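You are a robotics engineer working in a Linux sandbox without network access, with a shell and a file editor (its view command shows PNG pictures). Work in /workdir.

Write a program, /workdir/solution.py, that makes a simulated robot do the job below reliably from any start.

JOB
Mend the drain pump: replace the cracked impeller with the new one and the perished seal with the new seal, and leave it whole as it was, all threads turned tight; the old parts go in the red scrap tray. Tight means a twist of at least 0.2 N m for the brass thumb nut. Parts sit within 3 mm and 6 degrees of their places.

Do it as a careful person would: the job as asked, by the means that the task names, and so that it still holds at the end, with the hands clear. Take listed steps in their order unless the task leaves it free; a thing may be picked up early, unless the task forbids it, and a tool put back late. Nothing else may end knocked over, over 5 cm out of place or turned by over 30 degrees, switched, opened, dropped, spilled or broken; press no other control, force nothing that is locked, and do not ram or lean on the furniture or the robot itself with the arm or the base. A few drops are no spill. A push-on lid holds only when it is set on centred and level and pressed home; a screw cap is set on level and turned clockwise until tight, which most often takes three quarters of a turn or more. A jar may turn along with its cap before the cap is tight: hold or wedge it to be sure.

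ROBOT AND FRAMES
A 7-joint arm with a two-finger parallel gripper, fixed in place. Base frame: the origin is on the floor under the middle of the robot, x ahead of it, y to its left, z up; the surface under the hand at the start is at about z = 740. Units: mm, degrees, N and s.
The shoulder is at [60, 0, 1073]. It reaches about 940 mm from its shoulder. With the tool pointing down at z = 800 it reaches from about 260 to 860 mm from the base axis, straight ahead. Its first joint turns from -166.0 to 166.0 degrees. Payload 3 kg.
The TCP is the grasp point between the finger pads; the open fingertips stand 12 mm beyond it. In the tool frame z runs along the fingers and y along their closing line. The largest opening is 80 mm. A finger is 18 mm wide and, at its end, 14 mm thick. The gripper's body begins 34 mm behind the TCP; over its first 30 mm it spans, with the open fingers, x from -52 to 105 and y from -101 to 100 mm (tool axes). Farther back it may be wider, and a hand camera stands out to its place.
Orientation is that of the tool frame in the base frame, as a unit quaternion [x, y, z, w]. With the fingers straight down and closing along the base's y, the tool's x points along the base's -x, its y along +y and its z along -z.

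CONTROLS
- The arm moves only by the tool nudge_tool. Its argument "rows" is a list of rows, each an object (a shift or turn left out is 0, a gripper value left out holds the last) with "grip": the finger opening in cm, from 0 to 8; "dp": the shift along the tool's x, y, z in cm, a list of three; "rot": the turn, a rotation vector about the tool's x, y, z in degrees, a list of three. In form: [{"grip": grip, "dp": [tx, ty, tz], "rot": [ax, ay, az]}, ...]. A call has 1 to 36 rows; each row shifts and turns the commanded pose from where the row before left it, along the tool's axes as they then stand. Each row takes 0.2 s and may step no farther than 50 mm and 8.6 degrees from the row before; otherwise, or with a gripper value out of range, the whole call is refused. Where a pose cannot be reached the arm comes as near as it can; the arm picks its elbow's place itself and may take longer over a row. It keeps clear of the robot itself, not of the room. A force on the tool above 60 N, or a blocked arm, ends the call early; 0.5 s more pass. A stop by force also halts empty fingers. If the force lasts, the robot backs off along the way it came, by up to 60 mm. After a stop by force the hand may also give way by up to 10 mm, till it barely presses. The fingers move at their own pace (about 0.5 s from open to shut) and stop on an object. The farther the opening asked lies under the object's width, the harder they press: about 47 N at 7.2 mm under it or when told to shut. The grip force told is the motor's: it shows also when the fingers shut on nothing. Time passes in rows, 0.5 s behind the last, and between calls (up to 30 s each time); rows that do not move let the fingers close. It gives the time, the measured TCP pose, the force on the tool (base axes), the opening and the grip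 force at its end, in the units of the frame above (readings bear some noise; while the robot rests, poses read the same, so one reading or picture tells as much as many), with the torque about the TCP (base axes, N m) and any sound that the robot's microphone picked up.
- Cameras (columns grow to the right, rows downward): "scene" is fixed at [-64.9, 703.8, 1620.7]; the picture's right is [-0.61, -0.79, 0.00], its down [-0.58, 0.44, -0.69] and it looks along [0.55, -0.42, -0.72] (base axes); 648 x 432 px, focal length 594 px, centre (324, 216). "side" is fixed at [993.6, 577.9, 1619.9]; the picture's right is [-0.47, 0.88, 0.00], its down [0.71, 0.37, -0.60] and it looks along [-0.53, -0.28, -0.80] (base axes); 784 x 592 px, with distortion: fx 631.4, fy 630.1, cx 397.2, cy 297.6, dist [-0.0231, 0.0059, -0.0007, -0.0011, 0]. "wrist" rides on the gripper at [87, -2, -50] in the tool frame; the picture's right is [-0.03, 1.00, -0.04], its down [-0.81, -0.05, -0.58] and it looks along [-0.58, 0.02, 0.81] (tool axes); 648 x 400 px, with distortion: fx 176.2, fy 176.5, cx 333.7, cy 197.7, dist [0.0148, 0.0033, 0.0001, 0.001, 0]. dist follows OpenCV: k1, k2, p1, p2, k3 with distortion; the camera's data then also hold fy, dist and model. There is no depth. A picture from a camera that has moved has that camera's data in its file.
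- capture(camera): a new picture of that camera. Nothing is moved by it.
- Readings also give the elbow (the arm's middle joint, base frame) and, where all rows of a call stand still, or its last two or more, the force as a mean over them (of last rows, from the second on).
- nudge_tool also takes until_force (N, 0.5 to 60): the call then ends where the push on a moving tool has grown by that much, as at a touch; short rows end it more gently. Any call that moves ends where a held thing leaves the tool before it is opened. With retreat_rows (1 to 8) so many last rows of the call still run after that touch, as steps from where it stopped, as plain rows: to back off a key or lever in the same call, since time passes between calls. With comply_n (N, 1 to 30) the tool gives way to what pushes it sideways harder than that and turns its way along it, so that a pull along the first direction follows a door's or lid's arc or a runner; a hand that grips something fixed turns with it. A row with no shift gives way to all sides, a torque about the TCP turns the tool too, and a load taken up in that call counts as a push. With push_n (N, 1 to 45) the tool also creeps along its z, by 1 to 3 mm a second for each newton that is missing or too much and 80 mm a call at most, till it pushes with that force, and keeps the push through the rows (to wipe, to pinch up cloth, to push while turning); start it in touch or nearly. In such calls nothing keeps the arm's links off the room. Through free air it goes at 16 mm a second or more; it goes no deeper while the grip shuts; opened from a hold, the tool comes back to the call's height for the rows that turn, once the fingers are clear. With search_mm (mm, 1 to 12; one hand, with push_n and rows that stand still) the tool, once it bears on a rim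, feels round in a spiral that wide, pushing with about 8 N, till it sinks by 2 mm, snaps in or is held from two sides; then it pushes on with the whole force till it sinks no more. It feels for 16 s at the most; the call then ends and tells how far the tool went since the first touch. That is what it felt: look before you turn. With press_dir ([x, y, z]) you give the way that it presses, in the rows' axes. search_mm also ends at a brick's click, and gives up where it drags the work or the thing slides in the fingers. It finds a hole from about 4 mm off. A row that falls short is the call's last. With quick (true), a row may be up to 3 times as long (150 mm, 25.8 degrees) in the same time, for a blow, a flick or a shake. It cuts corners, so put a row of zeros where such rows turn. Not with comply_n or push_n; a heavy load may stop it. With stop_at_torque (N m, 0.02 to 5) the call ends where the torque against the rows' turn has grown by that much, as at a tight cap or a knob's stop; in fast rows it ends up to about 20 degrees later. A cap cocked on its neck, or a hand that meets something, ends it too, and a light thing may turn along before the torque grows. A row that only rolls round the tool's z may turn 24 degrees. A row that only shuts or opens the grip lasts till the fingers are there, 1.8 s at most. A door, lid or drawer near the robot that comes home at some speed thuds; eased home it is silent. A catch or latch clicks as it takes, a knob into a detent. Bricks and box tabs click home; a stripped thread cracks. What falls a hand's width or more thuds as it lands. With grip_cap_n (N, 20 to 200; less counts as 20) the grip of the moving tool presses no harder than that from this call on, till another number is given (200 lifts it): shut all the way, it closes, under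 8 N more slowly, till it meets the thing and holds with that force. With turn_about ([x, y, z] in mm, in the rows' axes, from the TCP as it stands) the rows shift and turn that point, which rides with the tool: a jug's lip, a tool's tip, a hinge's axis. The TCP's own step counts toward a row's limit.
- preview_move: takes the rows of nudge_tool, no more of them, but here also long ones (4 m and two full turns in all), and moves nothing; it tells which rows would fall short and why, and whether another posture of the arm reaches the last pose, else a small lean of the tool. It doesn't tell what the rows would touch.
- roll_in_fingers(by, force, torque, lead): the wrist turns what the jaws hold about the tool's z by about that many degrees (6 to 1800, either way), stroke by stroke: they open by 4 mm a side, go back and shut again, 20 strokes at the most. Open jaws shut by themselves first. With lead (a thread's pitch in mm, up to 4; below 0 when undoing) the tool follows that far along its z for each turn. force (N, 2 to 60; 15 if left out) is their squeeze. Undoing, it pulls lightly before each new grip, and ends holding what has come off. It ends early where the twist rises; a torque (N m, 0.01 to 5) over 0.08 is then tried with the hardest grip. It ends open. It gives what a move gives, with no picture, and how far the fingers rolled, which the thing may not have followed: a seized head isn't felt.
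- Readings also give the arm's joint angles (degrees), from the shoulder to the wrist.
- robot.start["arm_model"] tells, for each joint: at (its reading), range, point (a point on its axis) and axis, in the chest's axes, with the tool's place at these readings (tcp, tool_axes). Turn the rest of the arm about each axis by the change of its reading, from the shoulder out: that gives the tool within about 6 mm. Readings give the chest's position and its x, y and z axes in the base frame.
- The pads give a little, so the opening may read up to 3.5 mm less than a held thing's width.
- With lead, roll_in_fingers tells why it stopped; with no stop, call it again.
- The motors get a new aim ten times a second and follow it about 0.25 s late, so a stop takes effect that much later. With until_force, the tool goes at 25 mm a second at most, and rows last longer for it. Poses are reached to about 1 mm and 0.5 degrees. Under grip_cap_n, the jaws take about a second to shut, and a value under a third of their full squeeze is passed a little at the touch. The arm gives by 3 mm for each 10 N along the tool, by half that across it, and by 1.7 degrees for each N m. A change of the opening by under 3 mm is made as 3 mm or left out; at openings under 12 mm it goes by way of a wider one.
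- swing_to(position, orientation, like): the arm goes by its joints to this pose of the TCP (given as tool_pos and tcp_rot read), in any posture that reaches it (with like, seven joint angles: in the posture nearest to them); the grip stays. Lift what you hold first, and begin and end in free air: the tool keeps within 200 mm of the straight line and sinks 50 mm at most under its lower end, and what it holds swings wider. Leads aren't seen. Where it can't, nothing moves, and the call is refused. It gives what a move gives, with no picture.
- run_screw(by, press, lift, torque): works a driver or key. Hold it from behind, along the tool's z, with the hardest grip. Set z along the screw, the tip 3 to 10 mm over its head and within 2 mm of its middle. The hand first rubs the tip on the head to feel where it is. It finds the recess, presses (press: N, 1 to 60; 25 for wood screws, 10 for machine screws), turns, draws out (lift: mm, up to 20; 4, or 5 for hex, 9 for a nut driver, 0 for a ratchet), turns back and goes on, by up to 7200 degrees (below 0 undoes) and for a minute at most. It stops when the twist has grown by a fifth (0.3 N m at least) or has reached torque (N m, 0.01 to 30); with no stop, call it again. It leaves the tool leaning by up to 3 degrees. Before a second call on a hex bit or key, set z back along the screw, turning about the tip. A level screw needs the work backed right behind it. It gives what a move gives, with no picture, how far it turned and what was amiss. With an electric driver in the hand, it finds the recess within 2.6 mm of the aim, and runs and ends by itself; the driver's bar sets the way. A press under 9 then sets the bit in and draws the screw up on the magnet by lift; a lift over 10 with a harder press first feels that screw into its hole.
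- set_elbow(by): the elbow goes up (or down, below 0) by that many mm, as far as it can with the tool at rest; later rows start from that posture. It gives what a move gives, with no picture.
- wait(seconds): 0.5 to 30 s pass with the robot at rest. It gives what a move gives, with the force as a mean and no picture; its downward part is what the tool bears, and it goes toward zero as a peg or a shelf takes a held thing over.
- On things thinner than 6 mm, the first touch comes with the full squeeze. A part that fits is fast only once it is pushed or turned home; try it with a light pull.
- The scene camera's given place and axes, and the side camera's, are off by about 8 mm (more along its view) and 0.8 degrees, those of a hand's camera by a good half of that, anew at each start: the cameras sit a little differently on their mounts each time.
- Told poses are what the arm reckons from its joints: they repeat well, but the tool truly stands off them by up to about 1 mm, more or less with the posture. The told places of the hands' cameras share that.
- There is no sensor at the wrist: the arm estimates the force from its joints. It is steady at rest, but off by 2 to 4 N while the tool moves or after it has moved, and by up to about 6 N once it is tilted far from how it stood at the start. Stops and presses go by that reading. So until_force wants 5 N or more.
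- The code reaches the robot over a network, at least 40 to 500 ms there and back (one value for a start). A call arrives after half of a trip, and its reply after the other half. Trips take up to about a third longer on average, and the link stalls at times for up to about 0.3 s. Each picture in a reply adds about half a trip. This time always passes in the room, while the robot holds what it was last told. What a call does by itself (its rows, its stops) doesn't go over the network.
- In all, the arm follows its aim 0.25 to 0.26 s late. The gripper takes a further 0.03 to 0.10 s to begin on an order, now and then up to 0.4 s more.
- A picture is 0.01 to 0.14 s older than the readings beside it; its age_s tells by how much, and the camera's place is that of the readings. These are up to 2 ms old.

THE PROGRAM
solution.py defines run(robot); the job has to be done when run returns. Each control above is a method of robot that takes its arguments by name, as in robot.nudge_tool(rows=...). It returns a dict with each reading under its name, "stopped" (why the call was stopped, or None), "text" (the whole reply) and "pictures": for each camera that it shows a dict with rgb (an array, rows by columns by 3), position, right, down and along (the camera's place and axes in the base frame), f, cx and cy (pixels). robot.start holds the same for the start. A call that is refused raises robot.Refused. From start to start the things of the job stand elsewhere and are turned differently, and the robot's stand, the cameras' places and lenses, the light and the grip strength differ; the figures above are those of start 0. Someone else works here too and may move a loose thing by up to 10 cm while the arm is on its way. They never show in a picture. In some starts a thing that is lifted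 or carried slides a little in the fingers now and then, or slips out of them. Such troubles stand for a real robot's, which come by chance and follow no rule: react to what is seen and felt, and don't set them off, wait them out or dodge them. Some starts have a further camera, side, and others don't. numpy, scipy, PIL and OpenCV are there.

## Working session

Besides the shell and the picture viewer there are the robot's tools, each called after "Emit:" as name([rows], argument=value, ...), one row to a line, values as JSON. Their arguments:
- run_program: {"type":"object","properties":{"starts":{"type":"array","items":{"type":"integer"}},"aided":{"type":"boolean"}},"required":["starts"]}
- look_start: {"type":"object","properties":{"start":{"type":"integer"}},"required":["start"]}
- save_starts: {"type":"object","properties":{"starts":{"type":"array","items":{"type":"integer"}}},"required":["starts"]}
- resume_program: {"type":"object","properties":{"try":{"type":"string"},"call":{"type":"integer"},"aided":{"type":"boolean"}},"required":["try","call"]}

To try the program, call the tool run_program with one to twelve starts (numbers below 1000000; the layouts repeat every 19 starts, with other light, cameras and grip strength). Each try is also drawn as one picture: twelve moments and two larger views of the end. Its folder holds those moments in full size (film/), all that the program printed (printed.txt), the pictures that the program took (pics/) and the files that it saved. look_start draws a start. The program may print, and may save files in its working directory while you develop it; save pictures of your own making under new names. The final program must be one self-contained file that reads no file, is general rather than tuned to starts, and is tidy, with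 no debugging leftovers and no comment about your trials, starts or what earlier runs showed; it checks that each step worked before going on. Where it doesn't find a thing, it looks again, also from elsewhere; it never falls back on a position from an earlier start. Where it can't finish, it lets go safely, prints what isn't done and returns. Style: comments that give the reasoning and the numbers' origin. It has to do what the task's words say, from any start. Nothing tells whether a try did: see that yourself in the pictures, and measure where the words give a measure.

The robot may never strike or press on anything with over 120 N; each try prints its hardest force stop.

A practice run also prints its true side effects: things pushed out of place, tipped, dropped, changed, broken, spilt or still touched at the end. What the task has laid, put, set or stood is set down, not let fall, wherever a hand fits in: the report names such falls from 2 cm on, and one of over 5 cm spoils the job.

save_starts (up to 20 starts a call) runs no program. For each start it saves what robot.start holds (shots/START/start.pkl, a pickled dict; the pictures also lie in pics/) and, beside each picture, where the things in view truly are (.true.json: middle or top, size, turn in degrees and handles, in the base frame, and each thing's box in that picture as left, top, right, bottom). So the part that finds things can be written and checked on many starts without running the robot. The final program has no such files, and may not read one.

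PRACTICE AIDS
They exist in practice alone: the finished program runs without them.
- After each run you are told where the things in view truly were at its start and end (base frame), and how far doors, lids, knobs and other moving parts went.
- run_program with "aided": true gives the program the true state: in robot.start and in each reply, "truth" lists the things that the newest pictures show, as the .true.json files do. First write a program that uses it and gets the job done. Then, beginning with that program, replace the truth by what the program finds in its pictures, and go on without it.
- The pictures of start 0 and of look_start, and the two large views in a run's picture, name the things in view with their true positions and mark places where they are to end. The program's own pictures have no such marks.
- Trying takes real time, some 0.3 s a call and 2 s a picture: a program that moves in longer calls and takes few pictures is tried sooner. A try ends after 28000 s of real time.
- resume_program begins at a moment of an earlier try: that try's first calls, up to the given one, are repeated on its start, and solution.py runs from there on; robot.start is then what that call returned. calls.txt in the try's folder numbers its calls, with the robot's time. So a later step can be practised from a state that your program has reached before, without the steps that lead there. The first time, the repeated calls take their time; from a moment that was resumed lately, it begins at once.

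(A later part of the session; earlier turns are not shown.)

```bash
cd /workdir && cat src/00_head.py src/10_arm.py src/20_view.py
```

```text
"""Mend the drain pump: new impeller and seal in, the old ones into the scrap tray.

Lengths are in mm, angles in degrees, places in the base frame unless said otherwise.
"""
from collections import namedtuple

import cv2
import numpy as np
from scipy import ndimage
from scipy.spatial.transform import Rotation

UP = np.array([0.0, 0.0, 1.0])
SHOULDER = np.array([60.0, 0.0])
TABLE_GUESS = 740.0     # the task's figure; the pump's foot gives the true height
TIP = 12.0              # the fingertips stand this far beyond the TCP


def turn(vector):
    """The rotation matrix of a rotation vector."""
    return Rotation.from_rotvec(vector, degrees=True).as_matrix()


def turn_vector(matrix):
    return Rotation.from_matrix(matrix).as_rotvec(degrees=True)


def heading(angle):
    """The level unit vector at that angle from x."""
    return np.array([np.cos(np.radians(angle)), np.sin(np.radians(angle)), 0.0])


def angle_of(vector):
    return np.degrees(np.arctan2(vector[1], vector[0]))


def bearing(place):
    """The direction of a place as seen from the shoulder."""
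    return angle_of(np.asarray(place)[:2] - SHOULDER)


def wrap(angle, period=360.0):
    return (angle + period / 2) % period - period / 2


def at(place, z):
    return np.array([place[0], place[1], z], float)


def apart(a, b):
    """The level distance of two places."""
    return np.hypot(a[0] - b[0], a[1] - b[1])


def circle_round(place, radii):
    return np.array([place + radius * heading(angle) for radius in radii for angle in range(0, 360, 10)])


class Failed(Exception):
    """A step can't be done."""


class Blocked(Failed):
    """The hand can't get down to a place."""


class Lost(Failed):
    """The part is no longer in the fingers."""


# ---------------------------------------------------------------------------------------------
# The arm
# ---------------------------------------------------------------------------------------------

def tool_axes(place, yaw, lean=0.0):
    """Fingers down, the hand camera looking towards `yaw`, the jaws closing across that.

    The fingers lean away from the robot by `lean`, or by as much more as it takes to reach the place.
    By the arm's model the wrist lies 207 mm up the tool and 88 mm nearer the robot, and gets
    719 mm from the shoulder (at z = 1073) with the elbow quite straight.
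    """
    while lean < 40:
        cos, sin, _ = heading(lean)
        if np.hypot(apart(place, SHOULDER) - 207 * sin - 88 * cos, place[2] + 207 * cos - 88 * sin - 1073) < 712:
            break
        lean += 0.5
    return turn(lean * heading(bearing(place) - 90)) @ turn(yaw * UP) @ np.diag([-1.0, 1.0, -1.0])


class Arm:
    """Moves the tool to poses in the base frame.

    Rows count from the commanded pose, which the robot doesn't tell. It is kept here as `aim`,
    and a Kalman filter mends it from the readings, since every stop leaves it a little unsure.
    """

    NOISE = np.diag([0.45 ** 2] * 3 + [0.17 ** 2] * 3)      # how far readings stray from the aim
    AFTER_STOP = np.diag([1.5 ** 2] * 3 + [1.0 ** 2] * 3)

    def __init__(self, robot):
        self.robot = robot
        self.read(robot.start if "tool_pos" in robot.start else robot.wait(seconds=0.5))
        self.take_aim()

    def read(self, reply):
        self.reply = reply
        self.tcp = np.array(reply["tool_pos"], float)
        self.axes = Rotation.from_quat(reply["tcp_rot"]).as_matrix()
        self.opening, self.force = reply["width"], np.array(reply["contact_force"], float)

    def take_aim(self):
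        self.aim, self.aim_axes, self.unsure = self.tcp, self.axes, self.AFTER_STOP
        self.last_aim = self.aim

    def mend_aim(self):
        lever = np.eye(6)
        lever[:3, 3:] = np.cross(np.radians(self.aim - self.last_aim), np.eye(3))
        unsure = lever @ self.unsure @ lever.T + 0.02 * self.NOISE
        gain = unsure @ np.linalg.inv(unsure + self.NOISE)
        change = gain @ np.r_[self.tcp - self.aim, turn_vector(self.axes @ self.aim_axes.T)]
        self.aim, self.aim_axes = self.aim + change[:3], turn(change[3:]) @ self.aim_axes
        self.last_aim, self.unsure = self.aim, unsure - gain @ unsure

    @property
    def lean(self):
        lean = np.degrees(np.arcsin(self.aim_axes[:, 2] @ heading(bearing(self.aim))))
        return lean if abs(lean) > 1 else 0.0

    @property
    def yaw(self):
        """The yaw, counted on through the last joint's range, whose middle lies 45 degrees left of the bearing."""
        upright = turn(-self.lean * heading(bearing(self.aim) - 90)) @ self.aim_axes
        middle = bearing(self.aim) + 45
        return middle + wrap(angle_of(-upright[:, 0]) - middle)

    def row(self, place, rotation):
        """One row, rounded as the robot rounds it, so that the aim stays true."""
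        shift, rotation = np.round((place - self.aim) @ self.aim_axes / 10, 2), np.round(rotation, 1)
        self.aim, self.aim_axes = self.aim + self.aim_axes @ shift * 10, self.aim_axes @ turn(rotation)
        return {"dp": shift.tolist(), "rot": rotation.tolist()}

    def rows_to(self, place, axes=None, step=40.0):
        start = self.aim
        rotation = np.zeros(3) if axes is None else turn_vector(self.aim_axes.T @ axes)
        count = int(max(np.ceil(np.linalg.norm(place - start) / step), np.ceil(np.linalg.norm(rotation) / 8.4), 1))
        return [self.row(start + (place - start) * (i + 1) / count, rotation / count) for i in range(count)]

    def rows_rolling(self, angle, shift=0 * UP, step=23.9):
        """Rows that roll the tool clockwise as seen from above. Shifting next to nothing, they may turn 24 degrees."""
        start, count = self.aim, int(max(np.ceil(abs(angle) / step), 1))
        turned = np.round(np.linspace(0, angle, count + 1), 1)
        return [self.row(start + shift * (i + 1) / count, (turned[i + 1] - turned[i]) * UP) for i in range(count)]

    def rows_to_height(self, z, step=40.0):
        return self.rows_to(at(self.aim, z), step=step)

    def send(self, rows, free=True, **options):
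        """Runs the rows and tells why they stopped, if they did. `free`: the tool touches nothing at their end."""
        for first in range(0, len(rows), 36):
            self.read(self.robot.nudge_tool(rows=rows[first:first + 36], **options))
            stop = self.reply["stopped"]
            if stop and "row's line" in stop:       # a touch; all guarded moves here are upright
                self.aim = at(self.aim, self.tcp[2])
                self.unsure = self.unsure + np.diag([0, 0, 1.0, 0, 0, 0])
            elif stop:
                self.take_aim()
            if stop:
                return stop
        if free:
            self.mend_aim()
        return None

    def jaws(self, opening):
        self.send([jaw_row(opening), {}], free=False)


def jaw_row(opening):
    return {"grip": round(float(np.clip(opening, 0, 80)) / 10, 2)}


# ---------------------------------------------------------------------------------------------
# Pictures
# ---------------------------------------------------------------------------------------------

def sample(image, pixels):
    """An image's values at an (n, m, 2) array of pixels; zero outside it."""
    pixels = np.asarray(pixels, np.float32)
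    return cv2.remap(image, pixels[..., 0], pixels[..., 1], cv2.INTER_LINEAR)


def blur(image, sigma):
    return cv2.GaussianBlur(np.asarray(image, np.float32), (0, 0), sigma)


def disc(radius):
    return cv2.getStructuringElement(cv2.MORPH_ELLIPSE, (2 * radius + 1,) * 2)


class View:
    """A picture of the hand camera, with the tool's pose and opening at that time.

    `mount` is the shift and turn (tool axes) by which the camera truly sits off its told place.
    All views share that array, so a better estimate of it also mends the earlier views.
    """

    def __init__(self, picture, tcp, axes, opening, mount):
        self.tcp, self.axes, self.opening, self.mount = tcp, axes, opening, mount
        self.place = np.array(picture["position"], float)
        self.frame = np.array([picture[key] for key in ("right", "down", "along")], float)
        self.focal = np.array([picture["f"], picture.get("fy", picture["f"])], float)
        self.centre = np.array([picture["cx"], picture["cy"]], float) - 0.5     # pixels' middles
        self.lens = np.array(picture.get("dist", np.zeros(5)), float)
        # Logarithms make an edge count alike in light and shade; the offset tames grain in the dark.
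        red, green, blue = np.log(blur(picture["rgb"], 0.8) + 14.0).transpose(2, 0, 1)
        self.tones = np.dstack([(red + green + blue) / 3, blur(red - green, 0.7),
                                blur(blue - (red + green) / 2, 0.7)])           # light, redness, blueness
        self.slope_x = cv2.Scharr(self.tones, -1, 1, 0) / 32
        self.slope_y = cv2.Scharr(self.tones, -1, 0, 1) / 32
        self.slope = np.sqrt((self.slope_x ** 2 + self.slope_y ** 2).sum(2))
        self.grain = float(np.median(self.slope))
        self.clear = self.clear_of_hand()

    def pose(self, mount=None):
        mount = self.mount if mount is None else mount
        return self.place + self.axes @ mount[:3], self.frame @ turn(self.axes @ mount[3:]).T

    def project(self, points, mount=None):
        """The pixels of points; those far outside the field of view land off the picture."""
        eye, frame = self.pose(mount)
        local = (points - eye) @ frame.T
        depth = np.maximum(local[..., 2], 1e-3)
        x, y = local[..., 0] / depth, local[..., 1] / depth
        r2 = np.minimum(x * x + y * y, 6.0)
        k1, k2, p1, p2, k3 = self.lens
        radial = 1 + r2 * (k1 + r2 * (k2 + r2 * k3))
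        pixels = np.stack([x * radial + 2 * p1 * x * y + p2 * (r2 + 2 * x * x),
                           y * radial + 2 * p2 * x * y + p1 * (r2 + 2 * y * y)], -1) * self.focal + self.centre
        folded = 1 + r2 * (3 * k1 + r2 * (5 * k2 + r2 * 7 * k3)) < 0.2         # the lens formula turns back
        pixels[(r2 >= 6.0) | folded] = -1e3
        return pixels

    def clear_of_hand(self):
        """1 where the picture shows the room, 0 on the fingers, the gripper's body and the border."""
        clear = np.zeros(self.slope.shape, np.float32)
        clear[3:-3, 3:-3] = 1
        half = self.opening / 2
        solids = [[(x, y, -32) for x in (-45, -20, 10) for y in np.linspace(-100, 100, 21)]]
        for side in (-1, 1):
            pad = [(10, -1, 13), (10, 15, 13), (10, -1, -9), (10, 20, -9)]
            link = [(10, 6, -5), (10, 20, -5), (14, 12, -36), (14, 58, -36)]
            solids += [[(s * x, side * (half + y), z) for x, y, z in part for s in (-1, 1)] for part in (pad, link)]
        for solid in solids:
            pixels = self.project(self.tcp + np.array(solid, float) @ self.axes.T)
            pixels = pixels[pixels[:, 0] > -1e3].astype(np.int32)
            if len(pixels) > 2:
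                cv2.fillConvexPoly(clear, cv2.convexHull(pixels), 0)
        # Until the mount is known the fingers may show 8 mm off, at 100 mm from the camera.
        margin = int(self.focal[0] * (0.01 if self.mount.any() else 0.08))
        return cv2.erode(clear, disc(margin), borderType=cv2.BORDER_REPLICATE)

    def edge_strength(self, pixels, normals):
        """From 0 to 1: how clearly an edge runs through each pixel (n, m, 2) square to its normal (n, 2)."""
        sx, sy = sample(self.slope_x, pixels), sample(self.slope_y, pixels)
        nx, ny = normals[:, 0, None, None], normals[:, 1, None, None]
        across = np.linalg.norm(sx * nx + sy * ny, axis=-1)
        along = np.linalg.norm(sy * nx - sx * ny, axis=-1)
        step = np.maximum(across - 0.7 * along, 0)
        return step / (step + 0.02 + 2 * self.grain)


class Plan:
    """A level grid of square cells round some places."""

    def __init__(self, places, margin, step):
        places = np.array([place[:2] for place in places])
        self.corner, self.step = places.min(0) - margin, step
        x, y = (np.arange(low, high, step) for low, high in zip(self.corner, places.max(0) + margin + step))
        self.x, self.y = np.meshgrid(x, y)
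        self.shape = self.x.shape

    def points(self, z):
        return np.dstack([self.x, self.y, np.full(self.shape, z)])

    def read(self, layer, places):
        """A layer's values in the cells nearest to the places."""
        cells = np.round((np.asarray(places)[..., :2] - self.corner) / self.step).astype(int)
        return layer[np.clip(cells[..., 1], 0, self.shape[0] - 1), np.clip(cells[..., 0], 0, self.shape[1] - 1)]

    def distance(self, place):
        return np.hypot(self.x - place[0], self.y - place[1])
```

```bash
cd /workdir && cat src/30_fit.py src/35_parts.py
```

```text
# ---------------------------------------------------------------------------------------------
# Shapes, and fitting them to the edges in pictures
# ---------------------------------------------------------------------------------------------
# A pose is (x, y, z, yaw, tilt about x, tilt about y, size) of a shape's foot.

YAW, TILT, SIZE = 3, slice(4, 6), 6


def pose_of(place, yaw=0.0, size=1.0):
    return np.array([*place, yaw, 0.0, 0.0, size], float)


def axes_of(pose):
    return turn([*pose[TILT], 0]) @ turn(pose[YAW] * UP)


def is_tumbled(pose):
    return np.linalg.norm(pose[TILT]) > 70


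def placed(points, pose):
    return pose[:3] + pose[SIZE] * np.asarray(points, float) @ axes_of(pose).T


def local(points, pose):
    return (points - pose[:3]) @ axes_of(pose) / pose[SIZE]


class Shape:
    """A thing made of upright drums (x, y, radius, foot, top) and blocks (x, y, half x, half y, foot, top).

    Rims (x, y, radius, z) are further circles on it, such as bores, and ribs (from, to) further
    straight edges. Screens are blocks that hide what is behind them but give no edges themselves.
    The shape looks the same after a turn by `period`; 0 stands for a round one.
    """

    def __init__(self, drums=(), blocks=(), rims=(), screens=(), ribs=(), period=180):
        self.drums, self.blocks, self.rims, self.screens = list(drums), list(blocks), list(rims), list(screens)
        self.ribs, self.period = list(ribs), period

    def __add__(self, other):
        return Shape(self.drums + other.drums, self.blocks + other.blocks, self.rims + other.rims,
                     self.screens + other.screens)

    def shifted(self, x, z):
        return Shape([np.add(drum, (x, 0, 0, z, z)) for drum in self.drums],
                     [np.add(block, (x, 0, 0, 0, z, z)) for block in self.blocks],
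                     [np.add(rim, (x, 0, 0, z)) for rim in self.rims])

    def edges(self, eye):
        """Points on all edges and on the drums' outlines from that eye, and the edges' directions."""
        points, ways, inward = [], [], []

        def circle(x, y, radius, z, into=0):
            angles = np.linspace(0, 2 * np.pi, 12 + int(1.5 * radius), endpoint=False)
            spokes = np.stack([np.cos(angles), np.sin(angles), 0 * angles], 1)
            points.append((x, y, z) + radius * spokes)
            ways.append(np.cross(UP, spokes))
            inward.extend([into] * len(angles))

        def line(a, b, into=0):
            length = np.linalg.norm(b - a)
            count = int(min(length / 2.5, 48))
            points.append(a + (b - a) * ((np.arange(count) + 0.5) / max(count, 1))[:, None])
            ways.append(np.tile((b - a) / length, (count, 1)))
            inward.extend([into] * count)

        for rim in self.rims:
            circle(*rim)
        for rib in self.ribs:
            line(*rib)
        for x, y, radius, foot, top in self.drums:
            circle(x, y, radius, foot, 1)
            circle(x, y, radius, top, -1)
            spread = np.degrees(np.arccos(min(1.0, radius / max(apart(eye, (x, y)), 1e-6))))
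            for side in (-1, 1):
                flank = at((x, y), 0) + radius * heading(angle_of(eye[:2] - (x, y)) + side * spread)
                line(flank + foot * UP, flank + top * UP)
        for x, y, hx, hy, foot, top in self.blocks:
            corners = [(x - hx, y - hy), (x + hx, y - hy), (x + hx, y + hy), (x - hx, y + hy)]
            for i in range(4):
                line(at(corners[i - 1], foot), at(corners[i], foot), 1)
                line(at(corners[i - 1], top), at(corners[i], top), -1)
        points, ways = np.vstack(points), np.vstack(ways)
        # Where two solids run into each other flush, there is no edge.
        probes = points + 0.3 * np.outer(inward, UP)
        real = ~Shape.hides(self, probes, probes + 0.01)
        return points[real], ways[real]

    def hides(self, points, eye):
        """Whether the way from each point to the eye leads through the shape."""
        way = eye - points + 1e-9
        skin = 0.15                     # so that an edge isn't hidden by its own solid

        def slab(axis, low, high):
            ends = (np.array([[low + skin], [high - skin]]) - points[:, axis]) / way[:, axis]
            return ends.min(0), ends.max(0)

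        def crossed(*spans):
            enter, leave = np.max([s[0] for s in spans], 0), np.min([s[1] for s in spans], 0)
            return (enter < leave) & (leave > 0) & (enter < 1)

        hidden = np.zeros(len(points), bool)
        for x, y, radius, foot, top in self.drums:
            off = points[:, :2] - (x, y)
            a, b = (way[:, :2] ** 2).sum(1), (off * way[:, :2]).sum(1)
            root = np.sqrt(np.maximum(b * b - a * ((off ** 2).sum(1) - (radius - skin) ** 2), 0))
            hidden |= crossed(((-b - root) / a, (-b + root) / a), slab(2, foot, top))
        for x, y, hx, hy, foot, top in self.blocks + self.screens:
            hidden |= crossed(slab(0, x - hx, x + hx), slab(1, y - hy, y + hy), slab(2, foot, top))
        return hidden

    def outline(self, view, pose):
        """The edge points that the view shows (shape's frame), their pixels and their normals there."""
        eye = local(view.pose()[0], pose)
        points, ways = self.edges(eye)
        pixels = view.project(placed(points, pose))
        run = view.project(placed(points + 0.1 * ways, pose)) - pixels
        normals = run[:, ::-1] * (1, -1) / (np.linalg.norm(run, axis=1, keepdims=True) + 1e-12)
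        seen = ~self.hides(points, eye) & (sample(view.clear, pixels[:, None])[:, 0] > 0.99)
        return points[seen], pixels[seen], normals[seen]

    def strength(self, view, pixels, normals):
        return view.edge_strength(pixels, normals)

    def line_width(self, pixels):
        """How many pixels wide the lines of this outline show."""
        return 2.0

    def likeness(self, views, pose):
        """From 0 to about 0.7: how much better the outline lies on edges than it would a little aside."""
        gains = []
        for view in views:
            _, pixels, normals = self.outline(view, pose)
            if len(pixels):
                steps = self.line_width(pixels) * np.array([-0.35, 0, 0.35, -3.5, -2.5, -1.5, 1.5, 2.5, 3.5])
                strength = self.strength(view, pixels[:, None] + steps[:, None] * normals[:, None], normals)
                gains += list(strength[:, :3].max(1) - strength[:, 3:].mean(1))
        return float(np.sum(gains) / max(len(gains), 30))

    def slide(self, view, pixels, normals, reach):
        """The shift of the whole outline, up to `reach` pixels, that lays it best on edges."""
        steps = np.arange(-reach, reach + 0.1, 1.0 if reach < 13 else 1.5)
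        shifts = np.stack(np.meshgrid(steps, steps), -1).reshape(-1, 2)
        few = slice(None, None, 1 + len(pixels) // 250)
        return shifts[self.strength(view, pixels[few, None] + shifts, normals[few]).mean(0).argmax()]

    def match(self, view, pose, reach, slide):
        """For each outline point, the clearest near edge along its normal: (points, pixels, normals, weights)."""
        points, pixels, normals = self.outline(view, pose)
        if len(points) < 12:
            return None
        if slide:
            pixels = pixels + self.slide(view, pixels, normals, slide)
        steps = np.arange(-1.5 * reach - 1, 1.5 * reach + 1.1, 0.25)
        strength = self.strength(view, pixels[:, None] + steps[:, None] * normals[:, None], normals)
        strength = ndimage.gaussian_filter1d(strength, 2.0, axis=1, mode="nearest")
        peaks = np.zeros_like(strength)
        middle = strength[:, 1:-1]
        peaks[:, 1:-1] = middle * ((middle >= strength[:, :-2]) & (middle > strength[:, 2:]))
        best = (peaks * np.exp(-0.5 * (steps / reach) ** 2)).argmax(1)
        return points, pixels + steps[best, None] * normals, normals, peaks[np.arange(len(best)), best]

    def fit(self, views, pose, doubt, slide=0, calibrate=False):
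        """The pose that lays the shape on the views' edges.

        `doubt` tells how far each number of the given pose may be off (0: it is known).
        With `calibrate` the camera's mount is fitted along with it.
        """
        mount = views[0].mount
        # The task's figures for a hand camera: a good half of 8 mm and 0.8 degrees.
        doubt = np.r_[doubt, np.array([4.0] * 3 + [0.45] * 3) * calibrate]
        prior, state, free = np.r_[pose, np.zeros(6)], np.r_[pose, mount], np.flatnonzero(doubt)
        for round_, reach in enumerate((3, 3, 3, 2, 2, 1.5, 1, 1)):
            matches = [(view, self.match(view, state[:7], reach, slide if round_ < 2 else 0)) for view in views]
            matches = [(view, *match) for view, match in matches if match]
            if not matches:
                break

            def misfit(s):
                return np.concatenate([((view.project(placed(points, s[:7]), s[7:]) - pixels) * normals).sum(1)
                                       for view, points, pixels, normals, _ in matches])

            clarity = np.concatenate([match[4] for match in matches])
            for step in range(3):
                error = misfit(state)
                slopes = np.stack([(misfit(state + 1e-3 * doubt * (np.arange(13) == i)) - error) / 1e-3
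                                   for i in free], 1)
                spread = 0.4 * reach + (slide if round_ < 2 and step == 0 else 0)
                weights = clarity ** 2 / (1 + (error / spread) ** 2) * (np.abs(slopes).max(1) < 1e4)
                normal = slopes.T @ (slopes * weights[:, None]) + np.eye(len(free))
                pull = slopes.T @ (weights * error) + (state - prior)[free] / doubt[free]
                state[free] -= np.linalg.solve(normal, pull) * doubt[free]
            mount[:] = state[7:]
        return state[:7]

    def evidence(self, view, pixels):
        """The edges in a plan of pixels as complex numbers: their clarity, at twice their normal's angle."""
        (du_y, dv_y), (du_x, dv_x) = (np.moveaxis(g, -1, 0)[..., None] for g in np.gradient(pixels, axis=(0, 1)))
        sx, sy = sample(view.slope_x, pixels), sample(view.slope_y, pixels)
        normals = sx * du_x + sy * dv_x + 1j * (sx * du_y + sy * dv_y)
        slope = sample(view.slope, pixels)
        clarity = slope ** 2 / (slope ** 2 + (0.015 + 2 * view.grain) ** 2)
        return clarity * (normals ** 2).sum(2) / ((np.abs(normals) ** 2).sum(2) + 1e-12)

    def expected(self, ways):
        """What `evidence` gives on clear edges that run these ways."""
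        return -(ways[:, 0] + 1j * ways[:, 1]) ** 2

    def search(self, views, plan, z, size, count):
        """The likeliest poses of the shape, standing upright at that height anywhere on the plan.

        Each level of its upper edges is compared with the views as redrawn from above at that
        level's height, where only what truly lies at that height agrees between them.
        """
        eye = np.array([1.0, 1.0, 1e4])
        points, ways = self.edges(eye)
        feet = [drum[3] for drum in self.drums] + [block[4] for block in self.blocks]
        tops = [drum[4] for drum in self.drums] + [block[5] for block in self.blocks]
        upper = (ways[:, 2] == 0) & ~self.hides(points, eye) & ~np.isin(points[:, 2], np.setdiff1d(feet, tops))
        points, ways = points[upper], ways[upper]
        levels = np.round(points[:, 2] / 5)
        fields = {}
        for level in np.unique(levels):
            total, seen = 0, 0
            for view in views:
                pixels = view.project(plan.points(z + size * points[levels == level, 2].mean())).astype(np.float32)
                clear = sample(view.clear, pixels)
                total, seen = total + clear * self.evidence(view, pixels), seen + clear
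            field = total / (seen + 0.5)
            fields[level] = np.pad(blur(field.real, 0.8) + 1j * blur(field.imag, 0.8), int(130 / plan.step))
        (rows, columns), pad = plan.shape, int(130 / plan.step)
        yaw_step = np.degrees(1.5 * plan.step / np.hypot(points[:, 0], points[:, 1]).mean())
        best, best_yaw = np.full(plan.shape, -np.inf), np.zeros(plan.shape)
        for yaw in np.arange(0, self.period or 1, yaw_step):
            cells = pad + np.round(placed(points, pose_of((0, 0, 0), yaw, size)) / plan.step).astype(int)
            score = np.zeros(plan.shape, np.float32)
            wanted = self.expected(ways @ turn(yaw * UP).T).conj().astype(np.complex64)
            for (x, y, _), level, weight in zip(cells, levels, wanted):
                score += (fields[level][y:y + rows, x:x + columns] * weight).real
            best_yaw[score > best] = yaw
            best = np.maximum(best, score)
        peaks = np.argwhere((best == ndimage.maximum_filter(best, int(24 / plan.step))) & (best > 0))
        peaks = sorted(map(tuple, peaks), key=lambda cell: -best[cell])[:count]
        return [pose_of(plan.points(z)[cell], best_yaw[cell], size) for cell in peaks]


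class Ring(Shape):
    """A ring of square section, told by its four rims. Only its outlines count."""

    def hides(self, points, eye):
        rims = np.array(self.rims)
        outer = np.hypot(points[:, 0], points[:, 1]) > rims[:, 2].mean()
        upper = points[:, 2] > rims[:, 3].mean()
        near = (points[:, :2] * (eye - points)[:, :2]).sum(1) > 0
        return (outer == upper) == near


class BlueRing(Shape):
    """A blue ring, told by its middle line: from afar its edges run into each other."""

    def ridge(self, view, width):
        """From 0 to 1: how much bluer each pixel is than what lies beside a band of that width."""
        cold = view.tones[..., 2] - view.tones[..., 1]
        # Levelling both the blue and the rest keeps shading and backgrounds from pulling the ridge aside.
        bluest = ndimage.maximum_filter(blur(cold, 1.0), 5 + 4 * int(width))
        blue = np.clip((cold - bluest + 0.45) / 0.3, 0, 1) * np.clip((bluest + 0.35) / 0.3, 0, 1)
        return np.maximum(blur(blue, 0.5 * width) - 0.7 * blur(blue, 1.5 * width + 1), 0)

    def line_width(self, pixels):
        return max(0.09 * np.ptp(pixels, axis=0).max(), 2.0)    # the wall is 9 % of the diameter

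    def strength(self, view, pixels, normals):
        return sample(self.ridge(view, self.line_width(pixels[:, pixels.shape[1] // 2])), pixels)

    def evidence(self, view, pixels):
        cold = sample(view.tones[..., 2] - view.tones[..., 1], pixels)
        return np.minimum(cv2.morphologyEx(cold, cv2.MORPH_TOPHAT, disc(4)), 0.6) + 0j      # narrow blue bands

    def expected(self, ways):
        return np.ones(len(ways), complex)


class Brass(Shape):
    """Many things have round edges, so a nut must also be yellower than what lies round it."""

    def yellowness(self, view, pixels):
        """About 1.1 for brass and 0.5 at most for tables. The copper coils and the tray are too red to count."""
        _, red, blue = np.moveaxis(sample(view.tones, pixels), -1, 0)
        return -blue - 2 * np.maximum(red - 0.45, 0)

    def evidence(self, view, pixels):
        spots = cv2.morphologyEx(self.yellowness(view, pixels), cv2.MORPH_TOPHAT, disc(12))
        return super().evidence(view, pixels) * np.minimum(cv2.dilate(spots, disc(2)), 0.5)

    def likeness(self, views, pose):
        circles = placed(circle_round(14 * UP, (8, 27)), pose).reshape(2, -1, 3)        # on it, and round it
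        contrasts = [np.subtract(*np.median(self.yellowness(view, view.project(circles)), 1))
                     for view in views if sample(view.clear, view.project(circles))[0].mean() > 0.5]
        return super().likeness(views, pose) * np.clip(np.median(contrasts or [0]) / 0.3, 0, 1)


# The pump's make, measured from pictures, at size 1. All its parts scale together.
STUD = 55.0             # from the pump's axis to either stud
SHOULDER_TOP = 80.0     # the seal lies here, round a low lip; heights are above the pump's foot
COVER_SEAT = 87.0
NUT_SEAT = 93.0
STUD_TOP = 110.0
SPOUT_TOP = 127.6
IMPELLER_SEAT = 70.3
SHAFT_TOP = 88.0
SEAL_HEIGHT = 7.0
THREAD = 7.0            # a nut rises by this much, 1 mm a turn, before it is free

NUT = Brass(drums=[(0, 0, 13.6, 5, 16.8), (0, 0, 7.9, 0.2, 5)], rims=[(0, 0, 3.1, 16.8), (0, 0, 3.1, 0.2)], period=0)
COVER = Shape(drums=[(0, 0, 33, 0.6, 5.8), (0, 0, 15.8, 5.8, 40), (0, 0, 16.3, 34.6, 37.8)],
              blocks=[(0, 0, 68, 12, 0.6, 5.8)],
              rims=[(0, 0, 11.5, 40), (-STUD, 0, 3.6, 5.8), (STUD, 0, 3.6, 5.8)])
POST = Shape(drums=[(0, 0, 6.7, SHOULDER_TOP, COVER_SEAT), (0, 0, 2.9, COVER_SEAT, 109.2)])
BODY = Shape(drums=[(0, 0, 32, 69.5, SHOULDER_TOP)], screens=[(0, 0, 35, 30, 12, 48)],
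             blocks=[(0, 0, 90, 65, 2, 12), (0, 0, 65, 10.1, 70.3, SHOULDER_TOP)])
BODY = BODY + POST.shifted(-STUD, 0) + POST.shifted(STUD, 0)
PUMP = BODY + COVER.shifted(0, COVER_SEAT) + NUT.shifted(-STUD, NUT_SEAT) + NUT.shifted(STUD, NUT_SEAT)
IMPELLER = Shape(drums=[(0, 0, 7.05, 1.5, 32.5)], rims=[(0, 0, 21, 0.6)], period=60,
                 ribs=[(at(8 * heading(vane), z), at(21 * heading(vane), z))
                       for vane in range(0, 360, 60) for z in (1.4, 9.2)])
SEAL = Ring(rims=[(0, 0, radius, z) for radius in (24.6, 28.9) for z in (1.6, 7.0)], period=0)
BLUE_SEAL = BlueRing(rims=[(0, 0, 26.7, 4.3)], period=0)

# For parts that may tumble when they fall: where on their axis they are then held,
# and for each way that they come to rest, their tilt and how high that point then lies.
TUMBLES = {NUT: (11, {90: 13.8, 180: 6}), IMPELLER: (29, {115: 8})}


class Part:
    """A part of the pump: how it looks, how it is held, and where it lay when last seen.

    The jaws close on `width`, `side` from the part's axis, with their tips `depth` under its top.
    """

    def __init__(self, name, shape, size, radius, height, width, depth, seat, stud=0.0, side=0.0):
        self.name, self.shape, self.seat, self.stud = name, shape, seat, stud
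        self.radius, self.height, self.width, self.side = radius * size, height * size, width * size, side * size
        self.depth, self.grip = depth, self.height - depth + TIP        # grip: the TCP's height over its foot
        self.ring = shape in (SEAL, BLUE_SEAL)
        self.soft = self.ring and not side          # held across, a seal gives way without any force to feel
        if self.soft:
            self.shut, self.open = self.width - 4, self.width + 9       # that holds it and leaves it nearly round
        elif self.ring:
            self.shut, self.open = 1.0, 10.3        # the inner finger just fits between the wall and the shaft
        else:
            self.shut, self.open = 0.0, self.width + 14
        self.least = {NUT: 0.26, COVER: 0.24}.get(shape, 0.165)         # about 60 % of its usual likeness
        self.mark = 0.0         # how much higher than by the make its top is felt when it is seated
        self.pose = None        # None while it is on the pump or in the hand
        self.yaw = None         # the hand's yaw when it set the part down
        self.in_hand = None     # its foot in tool axes, and its yaw less the tool's

    def grip_place(self, pose, yaw):
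        """Where the TCP holds the part that lies at that pose. The pads bear 8 mm beyond the TCP."""
        if is_tumbled(pose):
            return placed(TUMBLES[self.shape][0] * UP, pose) + 7 * UP
        pads = self.side * heading(yaw + 90) + (self.grip - 8) * UP
        return pose[:3] + turn([*pose[TILT], 0]) @ pads + 8 * UP

    def tumbled_poses(self, upright):
        """The ways that it could lie tumbled where it was thought to stand."""
        held, rests = TUMBLES.get(self.shape, (0, {}))
        for tilt, height in rests.items():
            for way in range(0, 360, 30 if tilt < 180 else 360):
                pose = pose_of(0 * UP, way, upright[SIZE])
                pose[TILT] = tilt * heading(way)[:2]
                pose[:3] = upright[:3] - at(placed(12 * UP, pose), placed(held * UP, pose)[2] - height * pose[SIZE])
                yield pose
```

```bash
cd /workdir && cat src/50_map.py && sed -n 1,200p src/60_hand.py
```

```text
# ---------------------------------------------------------------------------------------------
# The table: where it is bare, and how tall the things on it are
# ---------------------------------------------------------------------------------------------

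TALL = 300.0            # a big bottle
TRAY_RIM, TRAY_FLOOR, BOARD_TOP, RAIL_TOP = 26.0, 4.0, 6.0, 12.0

Patch = namedtuple("Patch", "middle length width yaw filled")


def plan_tones(views, plan, z):
    """The tones of a level plane, as the median of the views that show each cell; zero where none does."""
    layers = []
    for view in views:
        pixels = view.project(plan.points(z))
        layers.append(np.ma.masked_array(sample(view.tones, pixels),
                                         np.dstack([sample(view.clear, pixels) < 0.99] * 3)))
    return np.ma.median(np.ma.stack(layers), 0).filled(0).astype(np.float32)


def table_pixels(view, seeds):
    """1 where the view shows bare table: smooth, of the table's hue, and joined to the seed points."""
    pixels = view.project(seeds)[:, None]
    pixels = pixels[sample(view.clear, pixels)[:, 0] > 0.99]
    bare = np.zeros(view.clear.shape, np.uint8)
    if len(pixels) < 10:
        return bare
    hue = blur(view.tones, 1.5)[..., 1:]
    # Shadows have soft borders and things have sharp ones, so only the slope's fine part counts.
    sharp = np.sqrt(sum(((blur(slope, 1.0) - blur(slope, 4.0)) ** 2).sum(2) for slope in (view.slope_x, view.slope_y)))
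    smooth = (sharp < 0.005 + 2.4 * np.median(sample(sharp, pixels))) & (view.clear > 0)
    usual = np.median(sample(hue, pixels)[:, 0], 0)
    for _ in range(3):                  # the hue drifts with the light: follow it outwards
        like = smooth & (np.linalg.norm(hue - usual, axis=2) < 0.055)
        like = cv2.morphologyEx(cv2.medianBlur(like.astype(np.uint8), 3), cv2.MORPH_OPEN, disc(3))
        count, labels = cv2.connectedComponents(like)
        hits = np.bincount(labels[tuple(np.round(pixels[:, 0, ::-1]).astype(int).T)], minlength=count)
        bare = like * (hits[labels] >= 4).astype(np.uint8)
        weight = cv2.blur(bare.astype(np.float32), (201, 201))[..., None]
        usual = (cv2.blur(hue * bare[..., None], (201, 201)) + 1e-3 * usual) / (weight + 1e-3)
    return cv2.dilate(bare, disc(2))    # give back what the edges' width took


def patches(plan, mask):
    """Each patch of a mask as the rectangle round it: (middle, length, width, yaw of its length, share filled)."""
    found = []
    for contour in cv2.findContours(mask.astype(np.uint8), cv2.RETR_EXTERNAL, cv2.CHAIN_APPROX_SIMPLE)[0]:
        middle, (a, b), angle = cv2.minAreaRect(contour)
        found.append(Patch(plan.corner + plan.step * np.array(middle), plan.step * max(a, b), plan.step * min(a, b),
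                           angle + (90 if a < b else 0), cv2.contourArea(contour) / max(a * b, 1)))
    return found


def inside(patch, x, y, margin):
    cos, sin, _ = heading(patch.yaw)
    x, y = x - patch.middle[0], y - patch.middle[1]
    return (abs(x * cos + y * sin) < patch.length / 2 + margin) & (abs(y * cos - x * sin) < patch.width / 2 + margin)


def find_tray(views, plan, table, share=0.8):
    """The red rectangle of about 170 x 120 mm, or None. That share of its length, width and area must show."""
    tones = plan_tones(views, plan, table + TRAY_RIM - 6)
    # The tray's redness is about 0.75, or 0.55 under a sheen; tables and wood have 0.33 at most, orange has less blue.
    for limit in (0.58, 0.45):
        red = (tones[..., 1] > limit) & (tones[..., 2] > -0.45 - 0.8 * tones[..., 1])
        red = ndimage.binary_opening(ndimage.binary_fill_holes(ndimage.binary_closing(red)), disc(3))
        trays = [p for p in patches(plan, red)
                 if 170 * share < p.length < 215 and 120 * share < p.width < 160 and p.filled > share]
        if trays:
            return max(trays, key=lambda p: p.filled * p.length * p.width)
    return None


def find_board(views, seal, table):
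    """The wooden board of about 200 x 130 mm under the new seal, or None."""
    plan = Plan([seal], 220, 3)
    hue = blur(plan_tones(views, plan, table + BOARD_TOP), 1.0)[..., 1:]
    wood = np.linalg.norm(hue - np.median(plan.read(hue, circle_round(seal, (38, 44))), 0), axis=2) < 0.085
    wood = cv2.morphologyEx((wood | (plan.distance(seal) < 38)).astype(np.uint8), cv2.MORPH_OPEN, disc(2))
    boards = [p for p in patches(plan, wood) if 160 < p.length < 240 and 100 < p.width < 165 and inside(p, *seal[:2], 0)]
    return boards[0] if boards else None


class Bench:
    """A plan of the table. Pictures from above tell heights poorly, so whatever isn't known counts as tall."""

    # The hand's outline in tool axes: the fingers' carriage, and the camera on its bracket.
    HAND = np.array([(x, y, 0) for x in np.linspace(-52, 112, 13) for y in np.linspace(-101, 101, 17)
                     if abs(y) < 52 or -40 < x < 35])

    def __init__(self, views, places, table, pump_shape, pump):
        self.plan, self.table = Plan(places, 340, 5), table
        seeds = np.vstack([circle_round(at(place, table), (140, 200)) for place in places])
        points = self.plan.points(table)
        bare, seen = 0, 0
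        for view in views:
            pixels = view.project(points)
            hidden = pump_shape.hides(local(points.reshape(-1, 3), pump), local(view.pose()[0], pump))
            shown = (sample(view.clear, pixels) > 0.99) & ~ndimage.binary_dilation(hidden.reshape(self.plan.shape), iterations=2)
            bare, seen = bare + shown * (sample(table_pixels(view, seeds), pixels) > 0), seen + shown
        # A thing hides its foot from all views and the table behind it from some, and may fool one by its colour.
        self.bare = (bare > 0) & (bare > 0.3 * seen)
        wide = cv2.morphologyEx(self.bare.astype(np.uint8), cv2.MORPH_OPEN, disc(5))
        top = np.zeros(self.plan.shape, np.uint8)
        if wide.any():
            cv2.fillConvexPoly(top, cv2.convexHull(np.argwhere(wide)[:, ::-1]), 1)
        self.top = cv2.erode(top, disc(2)) > 0
        self.heights = np.where(self.top & ~self.bare, TALL, 0.0)

    def name(self, cells, rim, height):
        """Gives a known thing's cells their height; `rim` are the cells that it may have hidden too."""
        self.heights[rim & (self.heights == TALL)] = 0
        self.heights[cells] = np.maximum(self.heights[cells], height)

    def drop_specks(self):
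        """Slivers under 15 mm wide are shadows and seams, not things."""
        tall = self.heights == TALL
        self.heights[tall & ~ndimage.binary_opening(tall, np.ones((3, 3)))] = 0

    def room(self, height, parts=()):
        """For each cell, the distance to the nearest thing that stands higher than that over the table."""
        taken = self.heights > height
        for part in parts:
            if part.pose[2] + part.height - self.table > height:
                taken = taken | (self.plan.distance(part.pose) < part.radius)
        if not taken.any():
            return np.full(self.plan.shape, 1e3)
        return self.plan.step * (ndimage.distance_transform_edt(~taken) - ndimage.distance_transform_edt(taken))

    def clearances(self, place, yaws):
        """The gap beside the hand, whose body begins 34 mm over the TCP, at each of these yaws."""
        room = self.room(place[2] + 30 - self.table)
        return np.array([self.plan.read(room, place + (self.HAND - 34 * UP) @ tool_axes(place, yaw).T).min()
                         for yaw in yaws])


# ---------------------------------------------------------------------------------------------
# Finding, fetching and carrying
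# ---------------------------------------------------------------------------------------------

HIGH = TALL + 50        # TCP heights over the table at which a held part clears everything,
LOW = 175.0             # and at which it clears the pump
TWIST = (-95, 193)      # yaws, from the bearing, that leave the last joint some 20 degrees to spare
# How far the numbers of a pose may be off: for a thing first found, known to stand there, or fallen on the pump.
FOUND = np.array([6, 6, 5, 8, 0, 0, 0.0])
STANDING = np.array([4, 4, 0, 4, 0, 0, 0.0])
FALLEN = np.array([5, 5, 6, 6, 8, 8, 0.0])


class Worker:
    def __init__(self, robot):
        self.robot, self.arm = robot, Arm(robot)
        self.mount = np.zeros(6)
        self.table = TABLE_GUESS
        self.pump, self.pump_shape = None, PUMP
        self.bench = self.tray = self.board = self.held = None
        self.parts, self.unsure = [], []

    # --- moving

    def move(self, make_rows, free=True):
        """Runs a move to its end. The robot also stops for a seal that merely sags, so it then looks and goes on."""
        for _ in range(4):
            stop = self.arm.send(make_rows(), free)
            if not stop:
                return
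            if "left the tool" not in stop:
                break
            self.check_hold()
        raise Failed(f"the arm stopped: {stop}")

    def path(self, place, count):
        """Points on the way to a place, on an arc round the shoulder so as to stay within reach."""
        ends = [(apart(p, SHOULDER), bearing(p), p[2]) for p in (self.arm.aim, place)]
        return np.array([at(SHOULDER, z) + reach * heading(way) for reach, way, z in np.linspace(*ends, count + 1)])

    def rows_gliding(self, place, yaw, lean=0.0, step=40.0):
        arm = self.arm
        length = np.linalg.norm(np.diff(self.path(place, 10), axis=0), axis=1).max() * 10
        count, rows = int(np.ceil(max(length / step, 1))), []
        extra = abs(yaw - arm.yaw) - 8 * count
        if extra > 16 and not arm.lean:         # a roll on the spot is three times as fast
            rows = arm.rows_rolling(np.sign(arm.yaw - yaw) * (extra + 1))
        count = max(count, int(np.ceil(np.hypot(yaw - arm.yaw, lean - arm.lean) / 8)))
        turns = np.linspace((arm.yaw, arm.lean), (yaw, lean), count + 1)
        return rows + [row for point, angles in zip(self.path(place, count)[1:], turns[1:])
                       for row in arm.rows_to(point, tool_axes(point, *angles), 48)]

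    def glide(self, place, yaw=None, lean=0.0, step=40.0):
        yaw = self.arm.yaw if yaw is None else yaw
        self.move(lambda: self.rows_gliding(place, yaw, lean, step))

    def rise(self, by, step=40.0):
        self.glide(self.arm.aim + by * UP, step=step)

    def travel(self, place, yaw, lean=0.0):
        """Up, across and down. It stays low, where a part that slips falls least, unless something tall is near."""
        arm, bench = self.arm, self.bench
        yaws = np.linspace(arm.yaw, yaw, 2 + int(abs(yaw - arm.yaw) / 15))
        near_tall = not bench or any(bench.clearances(at(point, self.table + LOW), yaws).min() < 22
                                     for point in self.path(place, 12))
        z = max(self.table + (HIGH if near_tall else LOW), place[2], arm.aim[2])
        tight = bench and bench.clearances(place, [yaw])[0] < 5

        def rows():
            rows, pause = [], [{}] * (1 + near_tall)    # the arm lags, and would cut the corners
            if apart(place, arm.aim) > 8 or abs(yaw - arm.yaw) > 10:
                if z > arm.aim[2] + 3:
                    rows += self.rows_gliding(at(arm.aim, z), arm.yaw) + pause
                rows += self.rows_gliding(at(place, z), yaw, lean) + pause
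            return rows + self.rows_gliding(at(place, arm.aim[2]) if tight else place, yaw, lean)

        self.move(rows)
        if tight and self.feel_down(place[2]):
            raise Blocked("something is in the hand's way")

    def settle(self, place, axes, allowed=0.25):
        """The arm ends a move some 0.5 mm off and drops smaller shifts: go off and back until it reads right."""
        arm = self.arm
        self.move(lambda: arm.rows_to(place, axes, 12))
        for more in (0, 0, 0.05, 0.05, 0.15, 0.25, 0.35):
            if apart(arm.tcp, place) <= allowed + more:
                return
            self.move(lambda: arm.rows_to(place + (1.5, 1.5, 0)) + arm.rows_to(place, axes) + [{}])

    def feel_down(self, z, expected=None, force=6.0):
        """Lowers the tool to z and tells whether it touched on the way. A touch above `expected` is tried twice."""
        arm = self.arm
        for _ in range(5):
            before = arm.tcp[2]
            stop = arm.send(arm.rows_to_height(z, 2.5), free=False, until_force=force)
            if not stop:
                return False
            if "left the tool" in stop:
                self.check_hold()
            elif arm.tcp[2] < (z if expected is None else expected) + 1.5 or arm.tcp[2] > before - 1:
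                break
        return True

    def best_yaw(self, place, along=None, spare=0, period=180, part=None):
        """The yaw, free or `along` a line, with most room to turn by `spare`, or for the fingers round a lying part.

        Among good ones it takes the nearest, or the one with which the part was set down.
        """
        arm, bench = self.arm, self.bench
        first, last = bearing(place) + TWIST[0] + spare, bearing(place) + TWIST[1] - spare
        yaws = np.arange(first, last, 5) if along is None else np.arange(first + (along - first) % period, last, period)
        liked = arm.yaw if self.held else (arm.yaw - bearing(arm.aim) + 20) / 2 + bearing(place)
        gaps = np.min([bench.clearances(place, yaws + share * spare) for share in (-1, -0.5, 0, 0.5, 1)], 0)
        gaps = np.minimum(gaps, 30)
        if part:
            liked = liked if part.yaw is None else part.yaw
            fingers = [[place + (part.open / 2 + 7) * heading(yaw + side) for side in (-90, 90)] for yaw in yaws]
            room = bench.room(max(place[2] - TIP - self.table, 1), self.lying(part))
            gaps += 2 * np.clip(bench.plan.read(room, fingers).min(1), 0, 16)
        return yaws[np.argmax(gaps - 0.05 * abs(yaws - liked))]

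    # --- looking

    def look(self):
        arm = self.arm
        return View(self.robot.capture(camera="wrist")["pictures"]["wrist"], arm.tcp, arm.axes, arm.opening, self.mount)

    def look_from_above(self, place):
        """Leaning back by 28 degrees points the camera nearly straight down; the place shows just above the fingers."""
        way, reach = bearing(place), np.interp(apart(place, SHOULDER), (380, 560, 900), (470, 645, 770))
        self.travel(at(SHOULDER, self.table + HIGH) + reach * heading(way), way, -28)
        if self.arm.opening < 78:
            self.arm.jaws(80)
        return self.look()

    def on_pump(self, x, z):
        return placed((x, 0, z), self.pump)

    def seat_of(self, part):
        return pose_of(self.on_pump(part.stud, part.seat), self.pump[YAW], self.pump[SIZE])

    def lying(self, but=None):
        return [part for part in self.parts if part.pose is not None and part is not but]

    def find_pump(self, views):
        """The pump's likeliest pose in views from above, or None."""
        size = 0.97 if self.pump is None else self.pump[SIZE]
        doubt = (10, 10, 8, 5, 0, 0, 0.04) if self.pump is None else STANDING * 2
        poses = self.pump_shape.search(views, Plan([view.tcp for view in views], 330, 4), self.table, size, 4)
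        poses = [self.pump_shape.fit(views, pose, doubt, slide=8) for pose in poses]
        scores = [self.pump_shape.likeness(views, pose) for pose in poses]
        # The pump scores about 0.4; the board or the tray, taken for its base, about 0.2.
        return poses[np.argmax(scores)] if max(scores, default=0) > 0.27 else None

    def follow_pump(self):
        """Looks at the pump from close by, as it stands free and work on it shifts it a little."""
        for _ in range(3):
            view = self.look()
            pose = self.pump_shape.fit([view], self.pump, STANDING, slide=6)
            if self.pump_shape.likeness([view], pose) > 0.22:
                self.pump = pose
                return view
            back, yaw = local(self.arm.aim, self.pump), self.arm.yaw
            self.glide(at(self.arm.aim, self.table + HIGH))
            pose = self.find_pump([self.look()])
            if pose is not None:
                pose[YAW] = self.pump[YAW] + wrap(pose[YAW] - self.pump[YAW], 180)
                self.pump = pose
                self.travel(placed(back, pose), yaw)
        raise Failed("the pump can't be made out")

    def find_part(self, part, views, plan, z, ruled_out=()):
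        """The part's likeliest pose at about that height, or None."""
        best, best_score, on_pump = None, part.least, z > self.table + 40
        others = [self.seat_of(other) if other.pose is None else other.pose for other in self.parts
                  if other is not part and (other.pose is not None or other.shape is NUT)]
        for pose in part.shape.search(views, plan, z, self.pump[SIZE], 8):
            pose = part.shape.fit(views, pose, FALLEN if on_pump else FOUND, slide=2)
            if apart(pose, SHOULDER) > 920 or any(np.linalg.norm((pose - p)[:3]) < 15 for p in [*others, *ruled_out]):
                continue
            score = part.shape.likeness(views, pose)
            if self.bench:              # labels, lids and floor tiles have round marks too
                unfit = (self.bench.heights == TALL) | ~self.bench.top
                score -= 0.2 * self.bench.plan.read(unfit, circle_round(pose[:3], [part.radius + 15])).mean()
                if part.pose is not None:       # one not seen before is itself on the map, as an unknown thing
                    score -= self.bench.plan.read(unfit, circle_round(pose[:3], [part.radius / 2])).mean()
            if score > best_score and (on_pump or apart(pose, self.pump) > 75):
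                best, best_score = pose, score
        return best

    def stands(self):
        """The flat things on the table, each with the heights of its floor and of its top."""
        size = self.pump[SIZE]
        base = Patch(self.pump[:2], 180 * size, 130 * size, self.pump[YAW], 1)
        return [stand for stand in ((self.tray, TRAY_FLOOR, TRAY_RIM), (self.board, BOARD_TOP, RAIL_TOP), (base, 12, 12))
                if stand[0]]

    def map_bench(self, views):
```

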